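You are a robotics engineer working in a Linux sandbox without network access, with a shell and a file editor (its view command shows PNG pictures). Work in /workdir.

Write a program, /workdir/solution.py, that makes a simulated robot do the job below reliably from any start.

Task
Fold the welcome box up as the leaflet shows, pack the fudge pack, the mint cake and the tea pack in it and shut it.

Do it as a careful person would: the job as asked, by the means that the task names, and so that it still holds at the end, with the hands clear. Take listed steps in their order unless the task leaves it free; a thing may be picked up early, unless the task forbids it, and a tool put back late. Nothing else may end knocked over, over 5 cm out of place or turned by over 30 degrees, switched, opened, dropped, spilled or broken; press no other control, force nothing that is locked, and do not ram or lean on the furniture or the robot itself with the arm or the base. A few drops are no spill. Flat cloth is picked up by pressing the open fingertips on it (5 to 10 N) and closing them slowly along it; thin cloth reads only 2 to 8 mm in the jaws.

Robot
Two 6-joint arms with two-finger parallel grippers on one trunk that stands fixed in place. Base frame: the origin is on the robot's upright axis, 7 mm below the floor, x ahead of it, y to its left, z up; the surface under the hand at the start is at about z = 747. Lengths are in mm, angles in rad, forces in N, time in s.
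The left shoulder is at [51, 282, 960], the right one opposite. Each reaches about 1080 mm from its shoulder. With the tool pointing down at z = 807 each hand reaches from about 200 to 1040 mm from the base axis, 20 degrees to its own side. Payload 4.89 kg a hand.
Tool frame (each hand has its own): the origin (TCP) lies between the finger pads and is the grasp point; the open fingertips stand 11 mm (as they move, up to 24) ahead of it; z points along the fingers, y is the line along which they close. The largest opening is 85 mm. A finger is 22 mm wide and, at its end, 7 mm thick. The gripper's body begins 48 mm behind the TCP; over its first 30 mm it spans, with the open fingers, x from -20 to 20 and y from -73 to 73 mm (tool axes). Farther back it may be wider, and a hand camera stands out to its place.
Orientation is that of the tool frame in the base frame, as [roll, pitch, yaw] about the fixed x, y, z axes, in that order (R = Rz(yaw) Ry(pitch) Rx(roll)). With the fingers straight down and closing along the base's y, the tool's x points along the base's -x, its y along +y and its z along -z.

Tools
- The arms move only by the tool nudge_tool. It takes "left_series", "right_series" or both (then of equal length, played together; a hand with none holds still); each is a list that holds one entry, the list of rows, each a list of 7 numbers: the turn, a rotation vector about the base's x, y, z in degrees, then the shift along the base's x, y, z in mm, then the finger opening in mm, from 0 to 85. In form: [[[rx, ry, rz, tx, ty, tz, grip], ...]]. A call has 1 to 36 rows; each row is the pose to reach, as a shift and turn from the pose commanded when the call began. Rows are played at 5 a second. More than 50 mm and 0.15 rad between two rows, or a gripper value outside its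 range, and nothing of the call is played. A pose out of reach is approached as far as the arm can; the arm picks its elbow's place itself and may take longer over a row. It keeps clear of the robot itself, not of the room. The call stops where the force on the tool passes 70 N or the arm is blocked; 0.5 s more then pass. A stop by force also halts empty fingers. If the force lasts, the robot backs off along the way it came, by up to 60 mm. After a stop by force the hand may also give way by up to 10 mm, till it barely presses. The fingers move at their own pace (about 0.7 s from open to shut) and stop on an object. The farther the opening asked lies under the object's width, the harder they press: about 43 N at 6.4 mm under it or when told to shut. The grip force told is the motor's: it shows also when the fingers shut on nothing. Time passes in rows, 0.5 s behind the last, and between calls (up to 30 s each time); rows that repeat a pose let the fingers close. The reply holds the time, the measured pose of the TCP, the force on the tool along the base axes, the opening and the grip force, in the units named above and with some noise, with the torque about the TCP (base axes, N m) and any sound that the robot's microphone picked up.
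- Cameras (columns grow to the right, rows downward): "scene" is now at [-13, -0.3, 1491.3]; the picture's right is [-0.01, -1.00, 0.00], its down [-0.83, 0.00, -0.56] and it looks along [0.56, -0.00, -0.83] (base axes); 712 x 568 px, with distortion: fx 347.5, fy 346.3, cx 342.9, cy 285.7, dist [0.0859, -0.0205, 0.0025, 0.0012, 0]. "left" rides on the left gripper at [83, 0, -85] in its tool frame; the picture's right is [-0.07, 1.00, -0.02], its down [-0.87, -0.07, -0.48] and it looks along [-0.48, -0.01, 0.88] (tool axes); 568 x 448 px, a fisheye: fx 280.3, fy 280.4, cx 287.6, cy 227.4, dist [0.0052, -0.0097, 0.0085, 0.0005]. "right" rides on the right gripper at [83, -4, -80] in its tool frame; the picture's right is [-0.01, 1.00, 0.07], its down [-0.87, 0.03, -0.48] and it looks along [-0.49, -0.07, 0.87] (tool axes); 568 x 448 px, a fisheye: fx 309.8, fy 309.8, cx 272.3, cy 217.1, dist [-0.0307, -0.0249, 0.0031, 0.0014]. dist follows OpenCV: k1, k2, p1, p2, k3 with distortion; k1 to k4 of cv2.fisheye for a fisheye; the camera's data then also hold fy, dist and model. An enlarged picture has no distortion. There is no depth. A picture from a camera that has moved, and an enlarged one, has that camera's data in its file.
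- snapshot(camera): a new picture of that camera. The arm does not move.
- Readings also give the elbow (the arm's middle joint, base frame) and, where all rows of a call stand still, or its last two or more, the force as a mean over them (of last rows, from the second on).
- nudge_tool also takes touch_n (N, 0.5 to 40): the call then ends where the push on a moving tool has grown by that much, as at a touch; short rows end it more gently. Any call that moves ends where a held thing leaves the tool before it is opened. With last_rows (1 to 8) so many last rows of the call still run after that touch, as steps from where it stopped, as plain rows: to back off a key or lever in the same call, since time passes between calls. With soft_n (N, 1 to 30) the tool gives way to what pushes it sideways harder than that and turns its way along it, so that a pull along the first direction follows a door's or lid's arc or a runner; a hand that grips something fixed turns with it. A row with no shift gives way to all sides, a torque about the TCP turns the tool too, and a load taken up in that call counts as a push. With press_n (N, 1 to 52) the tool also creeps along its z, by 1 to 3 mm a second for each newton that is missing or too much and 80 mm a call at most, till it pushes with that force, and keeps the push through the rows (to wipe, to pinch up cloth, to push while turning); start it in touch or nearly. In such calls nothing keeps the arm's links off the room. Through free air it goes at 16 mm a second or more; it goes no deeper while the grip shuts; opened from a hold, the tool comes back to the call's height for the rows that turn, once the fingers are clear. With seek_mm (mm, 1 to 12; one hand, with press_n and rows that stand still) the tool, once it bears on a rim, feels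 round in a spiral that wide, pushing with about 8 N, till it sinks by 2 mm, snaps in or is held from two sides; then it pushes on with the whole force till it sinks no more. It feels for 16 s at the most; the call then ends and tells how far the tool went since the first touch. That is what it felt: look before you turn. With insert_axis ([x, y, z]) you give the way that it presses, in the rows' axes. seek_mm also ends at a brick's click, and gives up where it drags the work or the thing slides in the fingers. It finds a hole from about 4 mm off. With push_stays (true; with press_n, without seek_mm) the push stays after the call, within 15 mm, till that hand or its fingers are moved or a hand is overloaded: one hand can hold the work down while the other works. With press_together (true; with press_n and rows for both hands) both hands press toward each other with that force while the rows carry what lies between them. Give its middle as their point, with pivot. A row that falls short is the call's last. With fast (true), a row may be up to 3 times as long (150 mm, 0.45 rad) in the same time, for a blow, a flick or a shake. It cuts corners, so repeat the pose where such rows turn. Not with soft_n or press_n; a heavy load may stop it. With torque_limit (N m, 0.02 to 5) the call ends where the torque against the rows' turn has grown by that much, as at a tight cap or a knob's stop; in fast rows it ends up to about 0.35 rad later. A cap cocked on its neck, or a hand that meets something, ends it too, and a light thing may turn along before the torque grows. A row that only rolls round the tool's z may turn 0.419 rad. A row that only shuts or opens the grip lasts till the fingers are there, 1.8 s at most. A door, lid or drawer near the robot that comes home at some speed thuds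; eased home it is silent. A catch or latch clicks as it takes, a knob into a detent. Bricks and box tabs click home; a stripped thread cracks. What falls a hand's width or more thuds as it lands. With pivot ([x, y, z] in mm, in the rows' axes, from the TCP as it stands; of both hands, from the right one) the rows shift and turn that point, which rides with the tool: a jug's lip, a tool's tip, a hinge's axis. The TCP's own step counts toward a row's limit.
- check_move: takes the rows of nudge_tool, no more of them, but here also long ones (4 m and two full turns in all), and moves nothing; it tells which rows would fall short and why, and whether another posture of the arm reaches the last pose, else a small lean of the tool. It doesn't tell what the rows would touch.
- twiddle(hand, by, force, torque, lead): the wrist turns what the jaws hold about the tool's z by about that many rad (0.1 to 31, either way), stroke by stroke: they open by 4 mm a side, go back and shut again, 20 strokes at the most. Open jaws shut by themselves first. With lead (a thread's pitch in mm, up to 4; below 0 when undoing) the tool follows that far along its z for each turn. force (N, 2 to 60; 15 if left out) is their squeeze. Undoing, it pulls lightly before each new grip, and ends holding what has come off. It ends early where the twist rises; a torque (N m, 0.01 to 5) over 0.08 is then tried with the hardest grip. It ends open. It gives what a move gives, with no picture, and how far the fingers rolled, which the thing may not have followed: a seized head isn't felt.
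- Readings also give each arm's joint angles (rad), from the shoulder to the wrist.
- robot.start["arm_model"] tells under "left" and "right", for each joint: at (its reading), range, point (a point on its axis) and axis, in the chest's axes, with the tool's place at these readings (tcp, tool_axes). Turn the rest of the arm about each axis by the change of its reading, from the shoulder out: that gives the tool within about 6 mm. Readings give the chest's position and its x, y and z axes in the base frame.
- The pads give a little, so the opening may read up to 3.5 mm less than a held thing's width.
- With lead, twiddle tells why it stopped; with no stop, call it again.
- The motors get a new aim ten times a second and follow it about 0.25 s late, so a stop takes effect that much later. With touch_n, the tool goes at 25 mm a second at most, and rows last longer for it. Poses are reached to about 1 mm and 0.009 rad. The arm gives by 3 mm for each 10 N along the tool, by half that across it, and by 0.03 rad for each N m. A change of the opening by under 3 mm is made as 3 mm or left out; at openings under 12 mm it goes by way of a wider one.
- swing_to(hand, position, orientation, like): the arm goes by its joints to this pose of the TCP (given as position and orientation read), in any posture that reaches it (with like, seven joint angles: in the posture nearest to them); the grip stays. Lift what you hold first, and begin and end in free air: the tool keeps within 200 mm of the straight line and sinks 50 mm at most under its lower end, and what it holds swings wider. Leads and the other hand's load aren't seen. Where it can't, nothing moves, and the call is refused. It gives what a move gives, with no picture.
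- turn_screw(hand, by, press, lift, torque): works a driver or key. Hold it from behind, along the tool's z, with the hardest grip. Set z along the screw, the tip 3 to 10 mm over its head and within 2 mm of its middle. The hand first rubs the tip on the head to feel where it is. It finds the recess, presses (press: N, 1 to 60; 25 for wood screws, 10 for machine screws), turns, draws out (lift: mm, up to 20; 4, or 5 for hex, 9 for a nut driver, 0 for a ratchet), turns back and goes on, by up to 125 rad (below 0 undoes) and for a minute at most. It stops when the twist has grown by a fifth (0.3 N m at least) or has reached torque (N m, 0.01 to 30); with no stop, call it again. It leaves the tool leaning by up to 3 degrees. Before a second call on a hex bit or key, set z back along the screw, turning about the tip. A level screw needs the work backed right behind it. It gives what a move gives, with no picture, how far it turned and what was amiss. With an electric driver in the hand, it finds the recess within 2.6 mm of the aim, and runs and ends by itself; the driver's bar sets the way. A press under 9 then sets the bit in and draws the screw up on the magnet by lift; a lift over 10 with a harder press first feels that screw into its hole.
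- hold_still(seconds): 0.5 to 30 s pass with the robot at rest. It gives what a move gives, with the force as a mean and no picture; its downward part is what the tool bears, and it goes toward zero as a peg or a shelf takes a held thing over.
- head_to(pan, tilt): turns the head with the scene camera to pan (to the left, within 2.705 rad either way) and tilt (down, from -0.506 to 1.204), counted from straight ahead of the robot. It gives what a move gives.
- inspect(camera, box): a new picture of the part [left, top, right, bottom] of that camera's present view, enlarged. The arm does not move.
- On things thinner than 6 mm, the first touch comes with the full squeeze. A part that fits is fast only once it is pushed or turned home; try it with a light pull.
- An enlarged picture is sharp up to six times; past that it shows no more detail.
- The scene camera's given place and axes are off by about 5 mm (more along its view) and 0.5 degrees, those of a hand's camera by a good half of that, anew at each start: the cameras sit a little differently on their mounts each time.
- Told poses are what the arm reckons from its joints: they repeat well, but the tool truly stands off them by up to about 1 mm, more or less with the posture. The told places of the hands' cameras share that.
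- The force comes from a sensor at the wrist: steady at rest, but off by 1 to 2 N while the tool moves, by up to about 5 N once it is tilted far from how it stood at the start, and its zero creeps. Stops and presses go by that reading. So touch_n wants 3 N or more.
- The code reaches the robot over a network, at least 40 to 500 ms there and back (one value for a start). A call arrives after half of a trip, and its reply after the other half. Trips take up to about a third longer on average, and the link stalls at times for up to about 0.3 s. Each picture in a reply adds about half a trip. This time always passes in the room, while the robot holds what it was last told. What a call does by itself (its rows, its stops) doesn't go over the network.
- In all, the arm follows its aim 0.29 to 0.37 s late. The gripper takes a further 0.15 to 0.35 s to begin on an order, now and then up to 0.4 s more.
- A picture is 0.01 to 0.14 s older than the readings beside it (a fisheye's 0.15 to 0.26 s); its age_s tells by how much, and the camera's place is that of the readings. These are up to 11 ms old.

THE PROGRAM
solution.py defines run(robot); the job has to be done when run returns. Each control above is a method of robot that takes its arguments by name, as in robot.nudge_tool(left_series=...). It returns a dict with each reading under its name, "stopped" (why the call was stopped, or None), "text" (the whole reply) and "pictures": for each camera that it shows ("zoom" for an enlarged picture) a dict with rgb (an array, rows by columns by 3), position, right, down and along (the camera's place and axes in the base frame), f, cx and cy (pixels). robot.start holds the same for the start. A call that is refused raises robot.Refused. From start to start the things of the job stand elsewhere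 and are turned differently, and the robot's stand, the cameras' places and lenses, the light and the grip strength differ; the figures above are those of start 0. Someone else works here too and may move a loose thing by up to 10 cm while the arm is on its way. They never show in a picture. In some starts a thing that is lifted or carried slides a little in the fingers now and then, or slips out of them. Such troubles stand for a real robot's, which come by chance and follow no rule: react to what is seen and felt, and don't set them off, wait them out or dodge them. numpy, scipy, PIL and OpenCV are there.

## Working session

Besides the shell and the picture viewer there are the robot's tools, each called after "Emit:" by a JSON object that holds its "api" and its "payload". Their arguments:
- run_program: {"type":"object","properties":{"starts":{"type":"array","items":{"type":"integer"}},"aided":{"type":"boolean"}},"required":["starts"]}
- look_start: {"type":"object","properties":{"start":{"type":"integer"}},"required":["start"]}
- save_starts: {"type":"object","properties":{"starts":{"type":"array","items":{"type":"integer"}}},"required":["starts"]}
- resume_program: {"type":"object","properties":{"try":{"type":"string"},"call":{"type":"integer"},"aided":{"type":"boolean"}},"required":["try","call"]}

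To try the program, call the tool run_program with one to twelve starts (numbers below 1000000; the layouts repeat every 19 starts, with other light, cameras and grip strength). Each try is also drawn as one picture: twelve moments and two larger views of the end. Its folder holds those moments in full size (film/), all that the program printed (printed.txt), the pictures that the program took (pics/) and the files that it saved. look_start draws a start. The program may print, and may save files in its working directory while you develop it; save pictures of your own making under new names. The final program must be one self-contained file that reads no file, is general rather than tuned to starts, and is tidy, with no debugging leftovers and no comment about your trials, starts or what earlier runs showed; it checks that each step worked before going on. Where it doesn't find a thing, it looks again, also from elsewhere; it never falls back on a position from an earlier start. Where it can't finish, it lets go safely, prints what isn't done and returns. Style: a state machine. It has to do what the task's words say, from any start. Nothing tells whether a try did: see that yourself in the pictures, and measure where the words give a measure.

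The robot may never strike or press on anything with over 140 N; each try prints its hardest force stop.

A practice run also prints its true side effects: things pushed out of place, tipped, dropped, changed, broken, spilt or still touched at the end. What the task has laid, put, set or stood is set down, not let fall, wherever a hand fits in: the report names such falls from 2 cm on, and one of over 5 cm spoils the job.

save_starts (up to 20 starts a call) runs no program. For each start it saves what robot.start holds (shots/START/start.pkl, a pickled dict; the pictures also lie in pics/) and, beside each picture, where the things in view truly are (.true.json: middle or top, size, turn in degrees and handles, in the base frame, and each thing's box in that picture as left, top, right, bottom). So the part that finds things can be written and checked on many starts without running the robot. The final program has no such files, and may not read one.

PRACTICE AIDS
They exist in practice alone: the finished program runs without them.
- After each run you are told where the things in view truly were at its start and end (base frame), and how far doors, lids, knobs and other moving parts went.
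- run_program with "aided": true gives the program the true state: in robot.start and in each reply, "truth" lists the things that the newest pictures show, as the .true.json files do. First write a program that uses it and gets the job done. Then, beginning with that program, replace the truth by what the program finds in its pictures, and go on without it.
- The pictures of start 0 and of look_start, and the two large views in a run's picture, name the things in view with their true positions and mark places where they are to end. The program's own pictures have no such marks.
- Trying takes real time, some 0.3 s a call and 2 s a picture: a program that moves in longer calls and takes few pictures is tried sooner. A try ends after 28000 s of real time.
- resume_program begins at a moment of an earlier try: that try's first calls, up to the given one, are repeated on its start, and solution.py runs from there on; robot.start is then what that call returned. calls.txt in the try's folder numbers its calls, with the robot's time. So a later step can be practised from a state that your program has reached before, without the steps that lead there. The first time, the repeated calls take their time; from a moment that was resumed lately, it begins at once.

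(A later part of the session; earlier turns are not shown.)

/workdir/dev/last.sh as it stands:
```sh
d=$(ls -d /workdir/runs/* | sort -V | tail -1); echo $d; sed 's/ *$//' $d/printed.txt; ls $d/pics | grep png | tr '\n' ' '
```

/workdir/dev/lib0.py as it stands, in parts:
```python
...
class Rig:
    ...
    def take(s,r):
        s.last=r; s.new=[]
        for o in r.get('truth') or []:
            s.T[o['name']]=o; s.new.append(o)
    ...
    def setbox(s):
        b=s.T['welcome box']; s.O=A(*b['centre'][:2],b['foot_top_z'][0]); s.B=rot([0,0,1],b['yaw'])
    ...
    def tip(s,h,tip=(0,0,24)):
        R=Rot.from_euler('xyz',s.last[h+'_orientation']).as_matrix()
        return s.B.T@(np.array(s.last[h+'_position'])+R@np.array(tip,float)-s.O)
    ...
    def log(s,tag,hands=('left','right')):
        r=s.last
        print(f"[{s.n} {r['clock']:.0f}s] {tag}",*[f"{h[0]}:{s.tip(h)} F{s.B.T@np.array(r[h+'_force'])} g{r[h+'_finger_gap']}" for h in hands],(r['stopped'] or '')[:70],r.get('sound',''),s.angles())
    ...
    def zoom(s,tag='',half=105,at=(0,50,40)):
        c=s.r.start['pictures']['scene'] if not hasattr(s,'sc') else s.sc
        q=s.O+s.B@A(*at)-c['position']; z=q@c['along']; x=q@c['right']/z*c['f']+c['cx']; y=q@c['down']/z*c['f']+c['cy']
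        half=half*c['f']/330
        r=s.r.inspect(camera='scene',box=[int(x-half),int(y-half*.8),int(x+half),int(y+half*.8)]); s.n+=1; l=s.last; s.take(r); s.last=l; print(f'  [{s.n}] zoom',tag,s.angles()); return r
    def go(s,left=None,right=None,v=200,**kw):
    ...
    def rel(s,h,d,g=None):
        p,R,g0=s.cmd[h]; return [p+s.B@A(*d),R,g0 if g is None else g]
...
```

View /workdir/runs/006_start16/pics/002_left.png

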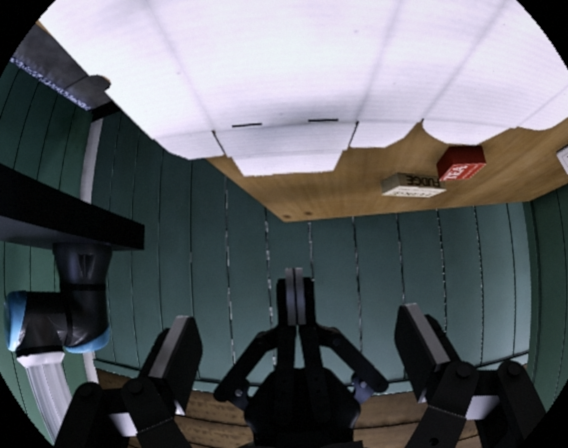

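View /workdir/runs/006_start16/pics/003_zoom.png

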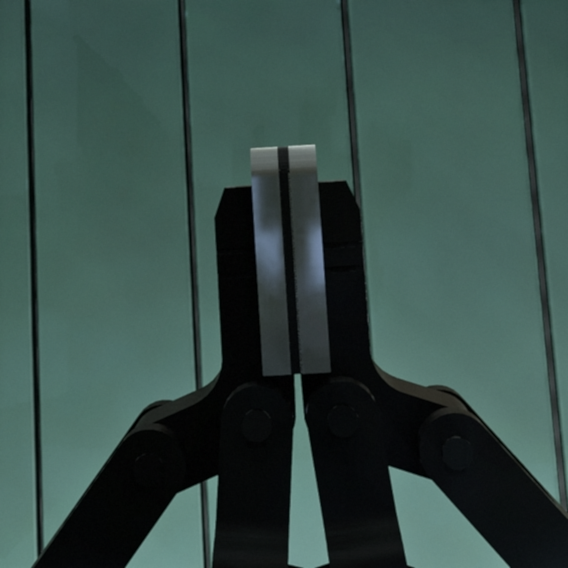

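```bash
cd /workdir
cat > dev/e1.py <<'E'
def main(robot):
    g=Rig(robot); g.setbox(); P=g.pose; R=('right',)
    zl=(0.5,0,-.866); D=(0,0,-1)
    g.go(left=P((-40,20,30),zl,(-1,0,0)),right=P((40,-144,30)))
    g.go(left=P((-40,20,1),zl,(-1,0,0)),right=P((40,-144,-.5)),v=40);g.log('hold')
    g.go(right=P((40,-130,-.5)),touch_n=5,v=8); g.log('edge',R)
    v0=g.tip('right')[1]
    def arc(th,I=1,down=0):
        t=np.radians(th); L=63-I
        return P((40,v0+63-L*np.cos(t)-1.5*np.sin(t),-.5+L*np.sin(t)+1.5*(1-np.cos(t))-down))
    def push(th,r=48):
        t=np.radians(th)
        if th<=90: return P((40,v0+63-63*np.cos(t)-1.5*np.sin(t),max(1,r*np.sin(t))))
        return P((40,v0+63-r*np.cos(t)-1.5*np.sin(t),1.5+r*np.sin(t)-1.5*np.cos(t)))
    for th in (0,5,10,15,20,25,30,35,40,45):
        g.go(right=arc(th),v=20); g.log(f'lift {th}',R)
    for top in (45,60,90,105,120,135):
        if top>45: g.go(right=[push(t) for t in range(int(now),top,5)]+[push(top)]*4); g.log(f'top {top}',R)
        g.go(right=[push(t) for t in range(top,max(-1,top-81),-10)]); g.log('rel',R)
        g.take(robot.hold_still(seconds=3)); g.log('wait',R); now=g.T['welcome box front wall']['now']
    g.zoom()
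E
cat dev/lib0.py dev/e1.py > solution.py
```

```text
(no output)
```

Emit:
{"api": "run_program", "payload": {"starts": [16], "aided": true}}

```text
start 16: the program ran to its end; ended at 80 s after 31 calls; force stops 0; side effects: welcome box is still touched; picture: runs/007_start16/film.png
truly, at the start (base frame, mm): welcome box middle [513.0, -2.0, 736.0], turned -88.0 degrees; fudge pack middle [722.0, -291.0, 746.0], turned 165.0 degrees; welcome box inside top [517.0, -2.0, 738.0], turned -88.0 degrees; mint cake middle [629.0, 321.0, 743.0], turned 12.0 degrees; tea pack middle [743.0, -182.0, 747.0], turned 103.0 degrees; welcome box left lid wing middle [699.0, 120.0, 736.0], turned to 0.0 degrees (shut 90.0, open 0.0); welcome box left back ear middle [602.0, 129.0, 736.0], turned to 0.0 degrees (shut 90.0, open 0.0); welcome box left inner wall middle [506.0, 202.0, 736.0], turned to 0.0 degrees (shut 90.0, open 0.0); welcome box left wall top middle [507.0, 167.0, 736.0], turned to 0.0 degrees (shut 90.0, open 0.0); welcome box left outer wall middle [508.0, 132.0, 736.0], turned to 0.0 degrees (shut 90.0, open 0.0); welcome box lid middle [702.0, 4.0, 736.0], turned to -0.0 degrees (shut 90.0, open 0.0); welcome box right inner wall middle [520.0, -206.0, 736.0], turned to 0.0 degrees (shut 90.0, open 0.0); box leaflet middle [979.0, 89.0, 868.0], turned -81.0 degrees; welcome box tuck flap middle [792.0, 7.0, 736.0], turned to -0.0 degrees (shut 90.0, open 0.0); welcome box back wall middle [608.0, 1.0, 736.0], turned to -0.0 degrees (shut 90.0, open 0.0); welcome box right back ear middle [611.0, -128.0, 736.0], turned to 0.0 degrees (shut 90.0, open 0.0)
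truly, at the end (base frame, mm): welcome box middle [514.0, -3.0, 736.0], turned -88.0 degrees; fudge pack middle [722.0, -291.0, 746.0], turned 165.0 degrees; welcome box inside top [518.0, -2.0, 738.0], turned -88.0 degrees; mint cake middle [629.0, 321.0, 743.0], turned 12.0 degrees; tea pack middle [743.0, -182.0, 747.0], turned 103.0 degrees; welcome box front wall middle [419.0, -6.0, 736.0], turned to 0.1 degrees (shut 90.0, open 0.0); welcome box left outer wall middle [508.0, 132.0, 736.0], turned to 0.0 degrees (shut 90.0, open 0.0); welcome box back wall middle [609.0, 1.0, 736.0], turned to -0.0 degrees (shut 90.0, open 0.0); welcome box right front ear middle [425.0, -135.0, 736.0], turned to 0.0 degrees (shut 90.0, open 0.0); welcome box left back ear middle [603.0, 130.0, 736.0], turned to 0.0 degrees (shut 90.0, open 0.0); welcome box left wall top middle [507.0, 167.0, 736.0], turned to -0.0 degrees (shut 90.0, open 0.0); welcome box left front ear middle [414.0, 122.0, 736.0], turned to 0.0 degrees (shut 90.0, open 0.0); welcome box left inner wall middle [505.0, 201.0, 736.0], turned to -0.0 degrees (shut 90.0, open 0.0); welcome box right outer wall middle [520.0, -137.0, 736.0], turned to -0.0 degrees (shut 90.0, open 0.0); welcome box lid middle [703.0, 5.0, 736.0], turned to 0.0 degrees (shut 90.0, open 0.0); welcome box right wall top middle [521.0, -172.0, 736.0], turned to 0.0 degrees (shut 90.0, open 0.0)
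truly, parts that move: welcome box left lid wing turns from 90 (shut) to 0 (open) degrees: 0 at the start, 0 to 0 on the way, 0 at the end; welcome box left back ear turns from 90 (shut) to 0 (open) degrees: 0 at the start, 0 to 0 on the way, 0 at the end; welcome box left inner wall turns from 90 (shut) to 0 (open) degrees: 0 at the start, 0 to 0 on the way, -0 at the end; welcome box left wall top turns from 90 (shut) to 0 (open) degrees: 0 at the start, 0 to 0 on the way, -0 at the end; welcome box left outer wall turns from 90 (shut) to 0 (open) degrees: 0 at the start, 0 to 0 on the way, 0 at the end; welcome box lid turns from 90 (shut) to 0 (open) degrees: -0 at the start, -0 to -0 on the way, 0 at the end; welcome box right inner wall turns from 90 (shut) to 0 (open) degrees: 0 at the start, 0 to 0 on the way, 0 at the end; welcome box tuck flap turns from 90 (shut) to 0 (open) degrees: -0 at the start, -0 to -0 on the way, -0 at the end
```

```bash
sh /workdir/dev/last.sh
```

```text
/workdir/runs/007_start16
[2 5s] hold l:[-40.1  19.7   8. ] F[-1.6 -4.5 20. ] g0.0 r:[  40.2 -144.1   -0.3] F[ 0.1 -0.   0.1] g0.0   @513,-3,736,-88,t0
[3 7s] edge r:[  40.3 -136.9   -0.3] F[ 0.1 -0.   0.3] g0.0 stopped in row 7 (right hand): the force on the tool changed by as muc  @514,-2,736,-88,t0
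[4 8s] lift 0 r:[  40.7 -136.6   -0.3] F[ 0.3 -1.2  0.2] g0.0   @514,-2,736,-88,t0
[5 9s] lift 5 r:[  40.4 -136.1    5.1] F[-0.2 -0.2  0. ] g0.0   @514,-2,736,-88,t0 F=0.2
[6 10s] lift 10 r:[  40.5 -135.6   10.4] F[0.1 0.3 0. ] g0.0   @514,-2,736,-88,t0 F=0.2
[7 11s] lift 15 r:[  40.9 -134.4   15.8] F[ 0.1 -0.3  0. ] g0.0   @514,-2,736,-88,t0 F=0.2
[8 12s] lift 20 r:[  40.8 -133.6   20.7] F[ 0.1 -0.2 -0.1] g0.0   @514,-2,736,-88,t0 F=0.2
[9 13s] lift 25 r:[  40.4 -130.9   26.2] F[0.1 0.1 0.5] g0.0   @514,-2,736,-88,t0 F=0.2
[10 14s] lift 30 r:[  40.8 -128.8   30.7] F[-0.1  0.   0.4] g0.0   @514,-2,736,-88,t0 F=0.2
[11 15s] lift 35 r:[  40.1 -125.7   35.4] F[-0.2 -0.2  0.3] g0.0   @514,-2,736,-88,t0 F=0.2
[12 16s] lift 40 r:[  40.4 -122.8   39.8] F[ 0.2  0.2 -0.2] g0.0   @514,-2,736,-88,t0 F=0.2
[13 17s] lift 45 r:[  40.6 -119.    44.1] F[ 0.1 -0.   0. ] g0.0   @514,-2,736,-88,t0 F=0.2
[14 19s] rel r:[  40.4 -137.3    4.5] F[0.1 0.5 0.6] g0.0   @514,-2,736,-88,t0 F=0.2
[14 22s] wait r:[  40.4 -137.3    4.6] F[0.  0.3 0.2] g0.0   @514,-2,736,-88,t0 F=0.2
[15 26s] top 60 r:[  40.  -107.3   41.5] F[ 0.1 -0.   0.2] g0.0   @514,-2,736,-88,t0 F=0.2
[16 28s] rel r:[  40.  -137.2    0.6] F[-0.2  0.   0.4] g0.0   @514,-2,736,-88,t0 F=0.2
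[16 32s] wait r:[  39.9 -137.1    0.9] F[0.1 0.3 0.3] g0.0   @514,-2,736,-88,t0 F=0.2
[17 37s] top 90 r:[ 40.2 -75.5  47.8] F[0.  0.1 0.3] g0.0   @514,-2,736,-88,t0 F=0.2
[18 39s] rel r:[  40.  -136.5    8.8] F[0.4 0.2 0.3] g0.0   @514,-2,736,-88,t0 F=0.2
[18 43s] wait r:[  40.  -136.5    8.8] F[0.4 0.1 0.2] g0.0   @514,-2,736,-88,t0 F=0.2
[19 48s] top 105 r:[ 40.5 -63.4  48.2] F[-0.5  0.2  0.1] g0.0   @514,-2,736,-88,t0 F=0.2
[20 51s] rel r:[  40.8 -132.4   20. ] F[0.1 0.1 0.4] g0.0   @514,-2,736,-88,t0 F=0.2
[20 55s] wait r:[  40.7 -132.2   20.2] F[0.1 0.3 0.5] g0.0   @514,-2,736,-88,t0 F=0.2
[21 61s] top 120 r:[ 40.4 -51.5  44.1] F[0.  0.  0.1] g0.0   @514,-3,736,-88,t0 F=0.2
[22 63s] rel r:[  40.1 -123.6   31.1] F[0.  0.  0.7] g0.0   @514,-3,736,-88,t0 F=0.2
[22 67s] wait r:[  40.2 -123.4   31.2] F[0.  0.1 0.4] g0.0   @514,-3,736,-88,t0 F=0.2
[23 74s] top 135 r:[ 40.1 -41.3  37.1] F[-0.2 -0.1  0.2] g0.0   @514,-3,736,-88,t0 F=0.1
[24 76s] rel r:[  40.2 -111.5   39. ] F[-0.1  0.3  0.1] g0.0   @514,-3,736,-88,t0 F=0.1
[24 80s] wait r:[  40.2 -111.2   39.1] F[-0.3  0.4  0.1] g0.0   @514,-3,736,-88,t0 F=0.1
  [25] zoom  @514,-3,736,-88,t0 F=0.1

000_left.png 000_right.png 000_scene.png 044_zoom.png 
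```

```bash
cd /workdir; python3 - <<'E'
s=open('dev/e1.py').read()
s=s.replace("""    g.go(right=P((40,-130,-.5)),touch_n=5,v=8); g.log('edge',R)
    v0=g.tip('right')[1]
""","""    v0=-137.5
""").replace("g.go(right=arc(th),v=20); g.log(f'lift {th}',R)","""g.go(right=arc(th,1.5+min(th,20)/20),v=15); g.log(f'lift {th}',R)
        if th>=10 and g.T['welcome box front wall']['now']<2: return""").replace("    for top in","    v0+=1\n    for top in")
open('dev/e1.py','w').write(s)
E
cat dev/lib0.py dev/e1.py > solution.py
```

```text
(no output)
```

Emit:
{"api": "run_program", "payload": {"starts": [16], "aided": true}}

```text
start 16: the program ran to its end; ended at 8 s after 5 calls; force stops 0; side effects: welcome box is still touched; picture: runs/008_start16/film.png
truly, at the start (base frame, mm): welcome box middle [513.0, -2.0, 736.0], turned -88.0 degrees; fudge pack middle [722.0, -291.0, 746.0], turned 165.0 degrees; welcome box inside top [517.0, -2.0, 738.0], turned -88.0 degrees; mint cake middle [629.0, 321.0, 743.0], turned 12.0 degrees; tea pack middle [743.0, -182.0, 747.0], turned 103.0 degrees; welcome box left lid wing middle [699.0, 120.0, 736.0], turned to 0.0 degrees (shut 90.0, open 0.0); welcome box left back ear middle [602.0, 129.0, 736.0], turned to 0.0 degrees (shut 90.0, open 0.0); welcome box left inner wall middle [506.0, 202.0, 736.0], turned to 0.0 degrees (shut 90.0, open 0.0); welcome box left wall top middle [507.0, 167.0, 736.0], turned to 0.0 degrees (shut 90.0, open 0.0); welcome box left outer wall middle [508.0, 132.0, 736.0], turned to 0.0 degrees (shut 90.0, open 0.0); welcome box lid middle [702.0, 4.0, 736.0], turned to -0.0 degrees (shut 90.0, open 0.0); welcome box right inner wall middle [520.0, -206.0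, 736.0], turned to 0.0 degrees (shut 90.0, open 0.0); box leaflet middle [979.0, 89.0, 868.0], turned -81.0 degrees; welcome box tuck flap middle [792.0, 7.0, 736.0], turned to -0.0 degrees (shut 90.0, open 0.0); welcome box back wall middle [608.0, 1.0, 736.0], turned to -0.0 degrees (shut 90.0, open 0.0); welcome box right back ear middle [611.0, -128.0, 736.0], turned to 0.0 degrees (shut 90.0, open 0.0)
truly, at the end (base frame, mm): welcome box middle [514.0, -3.0, 736.0], turned -88.0 degrees; fudge pack middle [722.0, -291.0, 746.0], turned 165.0 degrees; welcome box inside top [518.0, -2.0, 738.0], turned -88.0 degrees; mint cake middle [629.0, 321.0, 743.0], turned 12.0 degrees; tea pack middle [743.0, -182.0, 747.0], turned 103.0 degrees; welcome box front wall middle [418.0, -6.0, 737.0], turned to 1.2 degrees (shut 90.0, open 0.0); welcome box left outer wall middle [508.0, 132.0, 736.0], turned to 0.0 degrees (shut 90.0, open 0.0); welcome box back wall middle [609.0, 1.0, 736.0], turned to 0.0 degrees (shut 90.0, open 0.0); welcome box right front ear middle [424.0, -135.0, 737.0], turned to 0.0 degrees (shut 90.0, open 0.0); welcome box left back ear middle [603.0, 130.0, 736.0], turned to 0.0 degrees (shut 90.0, open 0.0); welcome box left wall top middle [507.0, 167.0, 736.0], turned to -0.0 degrees (shut 90.0, open 0.0); welcome box left front ear middle [414.0, 122.0, 737.0], turned to 0.0 degrees (shut 90.0, open 0.0); welcome box left inner wall middle [506.0, 201.0, 736.0], turned to -0.0 degrees (shut 90.0, open 0.0); welcome box right outer wall middle [519.0, -137.0, 736.0], turned to 0.0 degrees (shut 90.0, open 0.0); welcome box lid middle [703.0, 5.0, 736.0], turned to -0.0 degrees (shut 90.0, open 0.0); welcome box left lid wing middle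 [700.0, 120.0, 736.0], turned to 0.0 degrees (shut 90.0, open 0.0)
truly, parts that move: welcome box left lid wing turns from 90 (shut) to 0 (open) degrees: 0 at the start, 0 to 0 on the way, 0 at the end; welcome box left back ear turns from 90 (shut) to 0 (open) degrees: 0 at the start, 0 to 0 on the way, 0 at the end; welcome box left inner wall turns from 90 (shut) to 0 (open) degrees: 0 at the start, 0 to 0 on the way, -0 at the end; welcome box left wall top turns from 90 (shut) to 0 (open) degrees: 0 at the start, 0 to 0 on the way, -0 at the end; welcome box left outer wall turns from 90 (shut) to 0 (open) degrees: 0 at the start, 0 to 0 on the way, 0 at the end; welcome box lid turns from 90 (shut) to 0 (open) degrees: -0 at the start, -0 to -0 on the way, -0 at the end; welcome box right inner wall turns from 90 (shut) to 0 (open) degrees: 0 at the start, 0 to 0 on the way, 0 at the end; welcome box tuck flap turns from 90 (shut) to 0 (open) degrees: -0 at the start, -0 to -0 on the way, -0 at the end
```

```bash
sh /workdir/dev/last.sh
```

```text
/workdir/runs/008_start16
[2 5s] hold l:[-40.1  19.7   8. ] F[-1.6 -4.5 20. ] g0.0 r:[  40.2 -144.1   -0.3] F[ 0.1 -0.   0.1] g0.0   @513,-3,736,-88,t0
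[3 6s] lift 0 r:[  40.4 -137.6   -0.1] F[ 0.8 -3.   0.2] g0.0   @513,-3,736,-88,t0
[4 7s] lift 5 r:[  40.  -136.8    4.7] F[ 0.3 -2.4  0.2] g0.0   @514,-3,736,-88,t0 F=1.7
[5 8s] lift 10 r:[  40.2 -134.8    9.9] F[ 0.2 -0.1 -0.1] g0.0   @514,-3,736,-88,t0 F=1.2

000_left.png 000_right.png 000_scene.png 
```

```bash
cd /workdir; python3 - <<'E'
s=open('dev/e1.py').read()
s=s.replace("arc(th,1.5+min(th,20)/20),v=15); g.log(f'lift {th}',R)","arc(th,4.5),v=15); g.log(f'lift {th}')")
open('dev/e1.py','w').write(s)
E
cat dev/lib0.py dev/e1.py > solution.py
```

```text
(no output)
```

Emit:
{"api": "run_program", "payload": {"starts": [16], "aided": true}}

```text
start 16: the program ran to its end; ended at 8 s after 5 calls; force stops 0; side effects: welcome box is still touched; picture: runs/009_start16/film.png
truly, at the start (base frame, mm): welcome box middle [513.0, -2.0, 736.0], turned -88.0 degrees; fudge pack middle [722.0, -291.0, 746.0], turned 165.0 degrees; welcome box inside top [517.0, -2.0, 738.0], turned -88.0 degrees; mint cake middle [629.0, 321.0, 743.0], turned 12.0 degrees; tea pack middle [743.0, -182.0, 747.0], turned 103.0 degrees; welcome box left lid wing middle [699.0, 120.0, 736.0], turned to 0.0 degrees (shut 90.0, open 0.0); welcome box left back ear middle [602.0, 129.0, 736.0], turned to 0.0 degrees (shut 90.0, open 0.0); welcome box left inner wall middle [506.0, 202.0, 736.0], turned to 0.0 degrees (shut 90.0, open 0.0); welcome box left wall top middle [507.0, 167.0, 736.0], turned to 0.0 degrees (shut 90.0, open 0.0); welcome box left outer wall middle [508.0, 132.0, 736.0], turned to 0.0 degrees (shut 90.0, open 0.0); welcome box lid middle [702.0, 4.0, 736.0], turned to -0.0 degrees (shut 90.0, open 0.0); welcome box right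 inner wall middle [520.0, -206.0, 736.0], turned to 0.0 degrees (shut 90.0, open 0.0); box leaflet middle [979.0, 89.0, 868.0], turned -81.0 degrees; welcome box tuck flap middle [792.0, 7.0, 736.0], turned to -0.0 degrees (shut 90.0, open 0.0); welcome box back wall middle [608.0, 1.0, 736.0], turned to -0.0 degrees (shut 90.0, open 0.0); welcome box right back ear middle [611.0, -128.0, 736.0], turned to 0.0 degrees (shut 90.0, open 0.0)
truly, at the end (base frame, mm): welcome box middle [516.0, -2.0, 736.0], turned -87.0 degrees; fudge pack middle [722.0, -291.0, 746.0], turned 165.0 degrees; welcome box inside top [520.0, -2.0, 738.0], turned -87.0 degrees; mint cake middle [629.0, 321.0, 743.0], turned 12.0 degrees; tea pack middle [743.0, -182.0, 747.0], turned 103.0 degrees; welcome box front wall middle [420.0, -7.0, 737.0], turned to 1.2 degrees (shut 90.0, open 0.0); welcome box left outer wall middle [509.0, 133.0, 736.0], turned to 0.0 degrees (shut 90.0, open 0.0); welcome box back wall middle [611.0, 3.0, 736.0], turned to 0.0 degrees (shut 90.0, open 0.0); welcome box right front ear middle [428.0, -136.0, 737.0], turned to 0.0 degrees (shut 90.0, open 0.0); welcome box left back ear middle [603.0, 131.0, 736.0], turned to 0.0 degrees (shut 90.0, open 0.0); welcome box left wall top middle [507.0, 167.0, 736.0], turned to -0.0 degrees (shut 90.0, open 0.0); welcome box left front ear middle [415.0, 121.0, 737.0], turned to 0.0 degrees (shut 90.0, open 0.0); welcome box left inner wall middle [505.0, 202.0, 736.0], turned to -0.0 degrees (shut 90.0, open 0.0); welcome box right outer wall middle [522.0, -137.0, 736.0], turned to 0.0 degrees (shut 90.0, open 0.0); welcome box lid middle [705.0, 8.0, 736.0], turned to -0.0 degrees (shut 90.0, open 0.0);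 welcome box left lid wing middle [700.0, 123.0, 736.0], turned to 0.0 degrees (shut 90.0, open 0.0)
truly, parts that move: welcome box left lid wing turns from 90 (shut) to 0 (open) degrees: 0 at the start, 0 to 0 on the way, 0 at the end; welcome box left back ear turns from 90 (shut) to 0 (open) degrees: 0 at the start, 0 to 0 on the way, 0 at the end; welcome box left inner wall turns from 90 (shut) to 0 (open) degrees: 0 at the start, 0 to 0 on the way, -0 at the end; welcome box left wall top turns from 90 (shut) to 0 (open) degrees: 0 at the start, 0 to 0 on the way, -0 at the end; welcome box left outer wall turns from 90 (shut) to 0 (open) degrees: 0 at the start, 0 to 0 on the way, 0 at the end; welcome box lid turns from 90 (shut) to 0 (open) degrees: -0 at the start, -0 to -0 on the way, -0 at the end; welcome box right inner wall turns from 90 (shut) to 0 (open) degrees: 0 at the start, 0 to 0 on the way, 0 at the end; welcome box tuck flap turns from 90 (shut) to 0 (open) degrees: -0 at the start, -0 to -0 on the way, -0 at the end
```

```bash
sh /workdir/dev/last.sh
```

```text
/workdir/runs/009_start16
[2 5s] hold l:[-40.1  19.7   8. ] F[-1.6 -4.5 20. ] g0.0 r:[  40.2 -144.1   -0.3] F[ 0.1 -0.   0.1] g0.0   @513,-3,736,-88,t0
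[3 6s] lift 0 l:[-40.6  20.8   7.9] F[-1.9 -3.2 19.3] g0.0 r:[  40.6 -135.4   -0.4] F[ 1.7 -5.   0.6] g0.0   @515,-2,736,-87,t0
[4 7s] lift 5 l:[-40.7  21.1   7.9] F[-0.4 -1.2 18.5] g0.0 r:[  40.4 -134.8    3.8] F[-0.1 -3.8 -0.7] g0.0   @515,-2,736,-87,t0 F=2.3
[5 8s] lift 10 l:[-40.8  21.3   7.9] F[-2.3 -2.5 19.5] g0.0 r:[  39.9 -132.6   10.1] F[ 0.3 -0.1  0.1] g0.0   @516,-2,736,-87,t0 F=1.2

000_left.png 000_right.png 000_scene.png 
```

```bash
cd /workdir; python3 - <<'E'
s=open('dev/e1.py').read()
s=s.replace("(-40,20,","(40,30,").replace("zl=(0.5,0,-.866)","zl=(0.64,0,-.766)").replace("(40,30,1)","(40,30,2)").replace("arc(th,4.5)","arc(th,4.5 if th<25 else 3)").replace("(0,5,10,15,20,25,30,35,40,45)","(0,3,6,10,15,20,25,35,45)")
open('dev/e1.py','w').write(s)
E
cat dev/lib0.py dev/e1.py > solution.py
```

```text
(no output)
```

Emit:
{"api": "run_program", "payload": {"starts": [16], "aided": true}}

```text
start 16: the program ran to its end; ended at 9 s after 6 calls; force stops 0; side effects: welcome box is still touched; picture: runs/010_start16/film.png
truly, at the start (base frame, mm): welcome box middle [513.0, -2.0, 736.0], turned -88.0 degrees; fudge pack middle [722.0, -291.0, 746.0], turned 165.0 degrees; welcome box inside top [517.0, -2.0, 738.0], turned -88.0 degrees; mint cake middle [629.0, 321.0, 743.0], turned 12.0 degrees; tea pack middle [743.0, -182.0, 747.0], turned 103.0 degrees; welcome box left lid wing middle [699.0, 120.0, 736.0], turned to 0.0 degrees (shut 90.0, open 0.0); welcome box left back ear middle [602.0, 129.0, 736.0], turned to 0.0 degrees (shut 90.0, open 0.0); welcome box left inner wall middle [506.0, 202.0, 736.0], turned to 0.0 degrees (shut 90.0, open 0.0); welcome box left wall top middle [507.0, 167.0, 736.0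], turned to 0.0 degrees (shut 90.0, open 0.0); welcome box left outer wall middle [508.0, 132.0, 736.0], turned to 0.0 degrees (shut 90.0, open 0.0); welcome box lid middle [702.0, 4.0, 736.0], turned to -0.0 degrees (shut 90.0, open 0.0); welcome box right inner wall middle [520.0, -206.0, 736.0], turned to 0.0 degrees (shut 90.0, open 0.0); box leaflet middle [979.0, 89.0, 868.0], turned -81.0 degrees; welcome box tuck flap middle [792.0, 7.0, 736.0], turned to -0.0 degrees (shut 90.0, open 0.0); welcome box back wall middle [608.0, 1.0, 736.0], turned to -0.0 degrees (shut 90.0, open 0.0); welcome box right back ear middle [611.0, -128.0, 736.0], turned to 0.0 degrees (shut 90.0, open 0.0)
truly, at the end (base frame, mm): welcome box middle [514.0, -3.0, 736.0], turned -88.0 degrees; fudge pack middle [722.0, -291.0, 746.0], turned 165.0 degrees; welcome box inside top [518.0, -3.0, 738.0], turned -88.0 degrees; mint cake middle [629.0, 321.0, 743.0], turned 12.0 degrees; tea pack middle [743.0, -182.0, 747.0], turned 103.0 degrees; welcome box front wall middle [419.0, -6.0, 737.0], turned to 0.6 degrees (shut 90.0, open 0.0); welcome box back wall middle [610.0, 1.0, 736.0], turned to 0.0 degrees (shut 90.0, open 0.0); welcome box right front ear middle [425.0, -135.0, 737.0], turned to 0.0 degrees (shut 90.0, open 0.0); welcome box right outer wall middle [520.0, -138.0, 736.0], turned to 0.0 degrees (shut 90.0, open 0.0); welcome box right back ear middle [614.0, -128.0, 736.0], turned to 0.0 degrees (shut 90.0, open 0.0); welcome box right wall top middle [521.0, -172.0, 736.0], turned to -0.0 degrees (shut 90.0, open 0.0); welcome box left outer wall middle [509.0, 132.0, 736.0], turned to 0.0 degrees (shut 90.0, open 0.0); welcome box lid middle [704.0, 5.0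, 736.0], turned to -0.0 degrees (shut 90.0, open 0.0); welcome box left back ear middle [604.0, 129.0, 736.0], turned to 0.0 degrees (shut 90.0, open 0.0); welcome box left front ear middle [415.0, 122.0, 737.0], turned to 0.0 degrees (shut 90.0, open 0.0); welcome box right inner wall middle [522.0, -207.0, 736.0], turned to -0.0 degrees (shut 90.0, open 0.0)
truly, parts that move: welcome box left lid wing turns from 90 (shut) to 0 (open) degrees: 0 at the start, 0 to 0 on the way, 0 at the end; welcome box left back ear turns from 90 (shut) to 0 (open) degrees: 0 at the start, 0 to 0 on the way, 0 at the end; welcome box left inner wall turns from 90 (shut) to 0 (open) degrees: 0 at the start, 0 to 0 on the way, 0 at the end; welcome box left wall top turns from 90 (shut) to 0 (open) degrees: 0 at the start, 0 to 0 on the way, 0 at the end; welcome box left outer wall turns from 90 (shut) to 0 (open) degrees: 0 at the start, 0 to 0 on the way, 0 at the end; welcome box lid turns from 90 (shut) to 0 (open) degrees: -0 at the start, -0 to -0 on the way, -0 at the end; welcome box right inner wall turns from 90 (shut) to 0 (open) degrees: 0 at the start, 0 to 0 on the way, -0 at the end; welcome box tuck flap turns from 90 (shut) to 0 (open) degrees: -0 at the start, -0 to -0 on the way, -0 at the end
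```

```bash
sh /workdir/dev/last.sh
```

```text
/workdir/runs/010_start16
[2 5s] hold l:[40.1 30.3  9.5] F[-1.8 -4.5 21.5] g0.0 r:[  40.4 -144.5   -0.4] F[-0.1  0.   0.3] g0.0   @513,-3,736,-88,t0
[3 6s] lift 0 l:[39.9 31.1  9.6] F[-2.4 -1.8 20.9] g0.0 r:[  40.4 -136.2   -0.5] F[-0.  -6.5  0.7] g0.0   @514,-3,736,-88,t0
[4 7s] lift 3 l:[40.  31.4  9.6] F[-3.1 -1.4 21. ] g0.0 r:[  40.5 -135.7    1.2] F[ 1.3 -7.3 -0.1] g0.0   @514,-3,736,-88,t0 F=1.3
[5 8s] lift 6 l:[40.  31.4  9.6] F[-2.8 -1.5 20.9] g0.0 r:[  40.6 -135.8    4.3] F[ 1.1 -6.6 -1.1] g0.0   @514,-3,736,-88,t0 F=4
[6 9s] lift 10 l:[40.  31.4  9.6] F[-2.8 -2.  21.5] g0.0 r:[  40.5 -132.6    9.9] F[-0.1  0.   0.1] g0.0   @514,-3,736,-88,t0 F=0.6

000_left.png 000_right.png 000_scene.png 
```

```bash
cd /workdir; cat > dev/e1.py <<'E'
def main(robot):
    g=Rig(robot); g.setbox(); P=g.pose; R=('right',)
    zl=(0.64,0,-.766); D=(0,0,-1)
    g.go(left=P((0,45,30),zl,(-1,0,0)))
    g.go(left=P((0,45,8),zl,(-1,0,0)),v=40);g.log('hold')
    g.go(left=P((0,20,8),zl,(-1,0,0)),v=40);g.log('drag'); g.setbox()
    g.go(left=[g.rel('left',(0,0,20)),P((40,30,30),zl,(-1,0,0))],right=P((40,-144,30)))
    g.go(left=P((40,30,0),zl,(-1,0,0)),right=P((40,-144,-10)),v=40);g.log('hold');g.setbox()
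    v0=-138
    def arc(th,I=1,down=10):
        t=np.radians(th); L=63-I
        return P((40,v0+63-L*np.cos(t)-1.5*np.sin(t),-.5+L*np.sin(t)+1.5*(1-np.cos(t))-down))
    def push(th,r=48):
        t=np.radians(th)
        if th<=90: return P((40,v0+63-63*np.cos(t)-1.5*np.sin(t),max(1,r*np.sin(t))))
        return P((40,v0+63-r*np.cos(t)-1.5*np.sin(t),1.5+r*np.sin(t)-1.5*np.cos(t)))
    for th in (0,3,6,9,12,15,20,25,30,35,45):
        g.go(right=[arc(th,7 if th<25 else 4 if th<40 else 2)]*4,v=15); g.log(f'lift {th}',R)
        if th>=10 and g.T['welcome box front wall']['now']<2: return
    v0+=1
    for top in (45,60,90,105,120,135):
        if top>45: g.go(right=[push(t) for t in range(int(now),top,5)]+[push(top)]*4); g.log(f'top {top}',R)
        g.go(right=[push(t) for t in range(top,max(-1,top-81),-10)]); g.log('rel',R)
        g.take(robot.hold_still(seconds=3)); g.log('wait',R); now=g.T['welcome box front wall']['now']
    g.zoom()
E
cat dev/lib0.py dev/e1.py > solution.py
```

```text
(no output)
```

Emit:
{"api": "run_program", "payload": {"starts": [16], "aided": true}}

```text
start 16: the program ran to its end; ended at 90 s after 34 calls; force stops 0; side effects: welcome box is still touched; picture: runs/011_start16/film.png
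truly, at the start (base frame, mm): welcome box middle [513.0, -2.0, 736.0], turned -88.0 degrees; fudge pack middle [722.0, -291.0, 746.0], turned 165.0 degrees; welcome box inside top [517.0, -2.0, 738.0], turned -88.0 degrees; mint cake middle [629.0, 321.0, 743.0], turned 12.0 degrees; tea pack middle [743.0, -182.0, 747.0], turned 103.0 degrees; welcome box left lid wing middle [699.0, 120.0, 736.0], turned to 0.0 degrees (shut 90.0, open 0.0); welcome box left back ear middle [602.0, 129.0, 736.0], turned to 0.0 degrees (shut 90.0, open 0.0); welcome box left inner wall middle [506.0, 202.0, 736.0], turned to 0.0 degrees (shut 90.0, open 0.0); welcome box left wall top middle [507.0, 167.0, 736.0], turned to 0.0 degrees (shut 90.0, open 0.0); welcome box left outer wall middle [508.0, 132.0, 736.0], turned to 0.0 degrees (shut 90.0, open 0.0); welcome box lid middle [702.0, 4.0, 736.0], turned to -0.0 degrees (shut 90.0, open 0.0); welcome box right inner wall middle [520.0, -206.0, 736.0], turned to 0.0 degrees (shut 90.0, open 0.0); box leaflet middle [979.0, 89.0, 868.0], turned -81.0 degrees; welcome box tuck flap middle [792.0, 7.0, 736.0], turned to -0.0 degrees (shut 90.0, open 0.0); welcome box back wall middle [608.0, 1.0, 736.0], turned to -0.0 degrees (shut 90.0, open 0.0); welcome box right back ear middle [611.0, -128.0, 736.0], turned to 0.0 degrees (shut 90.0, open 0.0)
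truly, at the end (base frame, mm): welcome box middle [498.0, -4.0, 736.0], turned -87.0 degrees; fudge pack middle [722.0, -291.0, 746.0], turned 165.0 degrees; welcome box inside top [502.0, -4.0, 738.0], turned -87.0 degrees; mint cake middle [629.0, 321.0, 743.0], turned 12.0 degrees; tea pack middle [743.0, -182.0, 747.0], turned 103.0 degrees; welcome box front wall middle [404.0, -9.0, 744.0], turned to 14.8 degrees (shut 90.0, open 0.0); welcome box back wall middle [594.0, 0.0, 736.0], turned to 0.0 degrees (shut 90.0, open 0.0); welcome box right front ear middle [411.0, -137.0, 744.0], turned to 0.0 degrees (shut 90.0, open 0.0); welcome box right outer wall middle [505.0, -139.0, 736.0], turned to 0.0 degrees (shut 90.0, open 0.0); welcome box right back ear middle [599.0, -128.0, 736.0], turned to 0.0 degrees (shut 90.0, open 0.0); welcome box right wall top middle [506.0, -174.0, 736.0], turned to -0.0 degrees (shut 90.0, open 0.0); welcome box left outer wall middle [492.0, 131.0, 736.0], turned to 0.0 degrees (shut 90.0, open 0.0); welcome box lid middle [687.0, 5.0, 736.0], turned to -0.0 degrees (shut 90.0, open 0.0); welcome box left back ear middle [586.0, 129.0, 736.0], turned to 0.0 degrees (shut 90.0, open 0.0); welcome box left front ear middle [399.0, 120.0, 744.0], turned to 0.0 degrees (shut 90.0, open 0.0); welcome box right inner wall middle [508.0, -208.0, 736.0], turned to -0.0 degrees (shut 90.0, open 0.0)
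truly, parts that move: welcome box left lid wing turns from 90 (shut) to 0 (open) degrees: 0 at the start, 0 to 0 on the way, 0 at the end; welcome box left back ear turns from 90 (shut) to 0 (open) degrees: 0 at the start, 0 to 0 on the way, 0 at the end; welcome box left inner wall turns from 90 (shut) to 0 (open) degrees: 0 at the start, 0 to 0 on the way, 0 at the end; welcome box left wall top turns from 90 (shut) to 0 (open) degrees: 0 at the start, 0 to 0 on the way, 0 at the end; welcome box left outer wall turns from 90 (shut) to 0 (open) degrees: 0 at the start, 0 to 0 on the way, 0 at the end; welcome box lid turns from 90 (shut) to 0 (open) degrees: -0 at the start, -0 to -0 on the way, -0 at the end; welcome box right inner wall turns from 90 (shut) to 0 (open) degrees: 0 at the start, 0 to 0 on the way, -0 at the end; welcome box tuck flap turns from 90 (shut) to 0 (open) degrees: -0 at the start, -0 to -0 on the way, -0 at the end
```

```bash
sh /workdir/dev/last.sh
```

```text
/workdir/runs/011_start16
[2 4s] hold l:[ 0.5 44.8 10. ] F[-0.6 -1.8  6.4] g0.0 r:[313.7 126.8 301.3] F[ 0.   0.  -0.1] g85.1   @513,-3,736,-88,t0
[3 6s] drag l:[ 0.1 21.3 10. ] F[-2.4  0.1  7. ] g0.0 r:[313.7 126.8 301.2] F[0.2 0.1 0.1] g85.1   @495,-4,736,-88,t0
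[5 11s] hold l:[40.5 30.4  9.7] F[-2.2 -6.4 25.7] g0.0 r:[  40.6 -144.6   -9.5] F[0.3 0.2 0.4] g0.0   @495,-4,736,-88,t0
[6 13s] lift 0 r:[  40.1 -134.8  -10.4] F[-0.5 -9.1  1.2] g0.0   @497,-4,736,-87,t0
[7 15s] lift 3 r:[  40.6 -134.3   -8.2] F[-0.3 -8.2 -0.3] g0.0   @497,-4,736,-87,t0 F=2
[8 16s] lift 6 r:[  40.7 -134.2   -6. ] F[ 2.6 -6.4 -1.3] g0.0   @497,-4,736,-87,t0 F=4.2
[9 18s] lift 9 r:[  40.7 -134.1   -3.4] F[ 1.9 -8.  -1. ] g0.0   @498,-4,736,-87,t0 F=6.5
[10 19s] lift 12 r:[  40.4 -133.5   -0.7] F[ 1.8 -7.9 -1.4] g0.0   @498,-4,736,-87,t0 F=8.9
[11 21s] lift 15 r:[  40.4 -133.2    2.5] F[ 1.6 -7.9 -2.4] g0.0   @498,-4,736,-87,t0 F=11.9
[12 22s] lift 20 r:[  40.5 -131.9    7.4] F[ 1.6 -7.2 -2.9] g0.0   @498,-4,736,-87,t0 F=16.4
[13 24s] lift 25 r:[  40.4 -131.7   13.6] F[ 0.5 -5.7 -2.6] g0.0   @498,-4,736,-87,t0 F=16.9
[14 26s] lift 30 r:[  40.4 -130.5   17.3] F[-0.8 -8.  -2.2] g0.0   @498,-4,736,-87,t0 F=20.4
[15 27s] lift 35 r:[  40.6 -128.6   22.1] F[ 1.9 -9.6 -0.7] g0.0   @498,-4,736,-87,t0 F=24.9
[16 29s] lift 45 r:[  40.7 -122.6   32.2] F[ 0.9 -7.7  0.3] g0.0   @498,-4,736,-87,t0 F=35.5
[17 31s] rel r:[  40.  -137.4    4.2] F[0.1 0.3 0.4] g0.0   @498,-4,736,-87,t0 F=14.8
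[17 34s] wait r:[  40.1 -137.5    4.2] F[ 0.2 -0.   0.6] g0.0   @498,-4,736,-87,t0 F=14.8
[18 38s] top 60 r:[  40.6 -107.2   41.8] F[-0.  -0.3  0.3] g0.0   @498,-4,736,-87,t0 F=14.8
[19 40s] rel r:[  40.  -137.     0.9] F[ 0.1 -0.   0.7] g0.0   @498,-4,736,-87,t0 F=14.8
[19 44s] wait r:[  40.4 -137.1    1. ] F[-0.1 -0.3  0.8] g0.0   @498,-4,736,-87,t0 F=14.8
[20 48s] top 90 r:[ 40.1 -75.7  48.2] F[ 0.1 -0.2  0.2] g0.0   @498,-4,736,-87,t0 F=14.8
[21 51s] rel r:[  40.1 -136.7    8.6] F[-0.4  0.2  0.5] g0.0   @498,-4,736,-87,t0 F=14.8
[21 54s] wait r:[  40.1 -136.6    8.8] F[0.  0.1 0.5] g0.0   @498,-4,736,-87,t0 F=14.8
[22 60s] top 105 r:[ 40.4 -63.3  48.6] F[-0.1 -0.3  0. ] g0.0   @498,-4,736,-87,t0 F=14.8
[23 62s] rel r:[  40.4 -132.5   20.6] F[0.2 0.1 0.2] g0.0   @498,-4,736,-87,t0 F=14.8
[23 66s] wait r:[  40.4 -132.3   20.8] F[-0.1  0.3  0.5] g0.0   @498,-4,736,-87,t0 F=14.8
[24 71s] top 120 r:[ 40.1 -51.3  43.8] F[ 0.1 -0.4  0.2] g0.0   @498,-4,736,-87,t0 F=14.8
[25 74s] rel r:[  40.2 -123.8   31. ] F[ 0.2 -0.1  0.4] g0.0   @498,-4,736,-87,t0 F=14.8
[25 77s] wait r:[  40.2 -123.8   31.1] F[ 0.1 -0.3  0.1] g0.0   @498,-4,736,-87,t0 F=14.8
[26 84s] top 135 r:[ 40.5 -41.3  36.6] F[-0.3  0.1  0.3] g0.0   @498,-4,736,-87,t0 F=14.8
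[27 86s] rel r:[  40.1 -111.4   39.7] F[0.1 0.4 0.3] g0.0   @498,-4,736,-87,t0 F=14.8
[27 90s] wait r:[  40.1 -111.4   39.7] F[0.1 0.5 0.2] g0.0   @498,-4,736,-87,t0 F=14.8
  [28] zoom  @498,-4,736,-87,t0 F=14.8

000_left.png 000_right.png 000_scene.png 049_zoom.png 
```

```bash
cd /workdir; sed -n 14,20p runs/011_start16/calls.txt; cat > dev/e1.py <<'E'
def main(robot):
    print(robot.start.keys(),robot.start['pictures'].keys())
    g=Rig(robot); g.setbox(); P=g.pose; R=('right',); g.log('start')
    v0=-138
    def push(th,r=50):
        t=np.radians(th)
        if th<=90: return P((40,v0+63-63*np.cos(t)-1.5*np.sin(t),max(1,63*np.sin(t)-12)))
        return P((40,v0+63-r*np.cos(t)-1.5*np.sin(t),1.5+r*np.sin(t)-1.5*np.cos(t)))
    now=45
    for top in (60,90,105,120,135,150):
        g.go(right=[push(t) for t in range(int(now),top,5)]+[push(top)]*4); g.log(f'top {top}',R)
        g.go(right=[push(t) for t in range(top,max(-1,top-61),-10)]); g.log('rel',R)
        g.take(robot.hold_still(seconds=3)); g.log('wait',R); now=g.T['welcome box front wall']['now']
    g.take(robot.hold_still(seconds=20)); g.log('wait',R)
E
cat dev/lib0.py dev/e1.py > solution.py
```

```text
14 25.6 s nudge_tool
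15 27.2 s nudge_tool
16 29.3 s nudge_tool
17 30.9 s nudge_tool
18 34.5 s hold_still
19 38.0 s nudge_tool
20 40.0 s nudge_tool
```

Emit:
{"api": "resume_program", "payload": {"try": "011_start16", "call": 16, "aided": true}}

```text
start 16: the program ran to its end; ended at 107 s after 19 calls; force stops 0; side effects: welcome box is still touched; welcome box front is still touched; picture: runs/012_start16/film.png
truly, at the start (base frame, mm): welcome box middle [513.0, -2.0, 736.0], turned -88.0 degrees; fudge pack middle [722.0, -291.0, 746.0], turned 165.0 degrees; welcome box inside top [517.0, -2.0, 738.0], turned -88.0 degrees; mint cake middle [629.0, 321.0, 743.0], turned 12.0 degrees; tea pack middle [743.0, -182.0, 747.0], turned 103.0 degrees; welcome box left lid wing middle [699.0, 120.0, 736.0], turned to 0.0 degrees (shut 90.0, open 0.0); welcome box left back ear middle [602.0, 129.0, 736.0], turned to 0.0 degrees (shut 90.0, open 0.0); welcome box left inner wall middle [506.0, 202.0, 736.0], turned to 0.0 degrees (shut 90.0, open 0.0); welcome box left wall top middle [507.0, 167.0, 736.0], turned to 0.0 degrees (shut 90.0, open 0.0); welcome box left outer wall middle [508.0, 132.0, 736.0], turned to 0.0 degrees (shut 90.0, open 0.0); welcome box lid middle [702.0, 4.0, 736.0], turned to -0.0 degrees (shut 90.0, open 0.0); welcome box right inner wall middle [520.0, -206.0, 736.0], turned to 0.0 degrees (shut 90.0, open 0.0); box leaflet middle [979.0, 89.0, 868.0], turned -81.0 degrees; welcome box tuck flap middle [792.0, 7.0, 736.0], turned to -0.0 degrees (shut 90.0, open 0.0); welcome box back wall middle [608.0, 1.0, 736.0], turned to -0.0 degrees (shut 90.0, open 0.0); welcome box right back ear middle [611.0, -128.0, 736.0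], turned to 0.0 degrees (shut 90.0, open 0.0)
truly, at the end (base frame, mm): welcome box middle [500.0, -4.0, 736.0], turned -87.0 degrees; fudge pack middle [722.0, -291.0, 746.0], turned 165.0 degrees; welcome box inside top [504.0, -4.0, 738.0], turned -87.0 degrees; mint cake middle [629.0, 321.0, 743.0], turned 12.0 degrees; tea pack middle [743.0, -182.0, 747.0], turned 103.0 degrees; welcome box front wall middle [436.0, -8.0, 768.0], turned to 90.5 degrees (shut 90.0, open 0.0); welcome box back wall middle [595.0, 1.0, 736.0], turned to 0.0 degrees (shut 90.0, open 0.0); welcome box right front ear middle [440.0, -136.0, 767.0], turned to -8.0 degrees (shut 90.0, open 0.0); welcome box right outer wall middle [508.0, -139.0, 736.0], turned to 0.0 degrees (shut 90.0, open 0.0); welcome box right back ear middle [601.0, -127.0, 736.0], turned to 0.1 degrees (shut 90.0, open 0.0); welcome box right wall top middle [510.0, -174.0, 736.0], turned to -0.0 degrees (shut 90.0, open 0.0); welcome box left outer wall middle [492.0, 130.0, 736.0], turned to -0.0 degrees (shut 90.0, open 0.0); welcome box lid middle [689.0, 7.0, 736.0], turned to -0.0 degrees (shut 90.0, open 0.0); welcome box left back ear middle [587.0, 130.0, 736.0], turned to 0.0 degrees (shut 90.0, open 0.0); welcome box left front ear middle [425.0, 120.0, 767.0], turned to -8.0 degrees (shut 90.0, open 0.0); welcome box right inner wall middle [512.0, -208.0, 736.0], turned to -0.0 degrees (shut 90.0, open 0.0)
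truly, parts that move: welcome box left lid wing turns from 90 (shut) to 0 (open) degrees: 0 at the start, 0 to 0 on the way, 0 at the end; welcome box left back ear turns from 90 (shut) to 0 (open) degrees: 0 at the start, 0 to 0 on the way, 0 at the end; welcome box left inner wall turns from 90 (shut) to 0 (open) degrees: 0 at the start, 0 to 0 on the way, 0 at the end; welcome box left wall top turns from 90 (shut) to 0 (open) degrees: 0 at the start, 0 to 0 on the way, 0 at the end; welcome box left outer wall turns from 90 (shut) to 0 (open) degrees: 0 at the start, 0 to 0.1 on the way, -0 at the end; welcome box lid turns from 90 (shut) to 0 (open) degrees: -0 at the start, -0 to -0 on the way, -0 at the end; welcome box right inner wall turns from 90 (shut) to 0 (open) degrees: 0 at the start, 0 to 0 on the way, -0 at the end; welcome box tuck flap turns from 90 (shut) to 0 (open) degrees: -0 at the start, -0 to -0 on the way, -0 at the end
```

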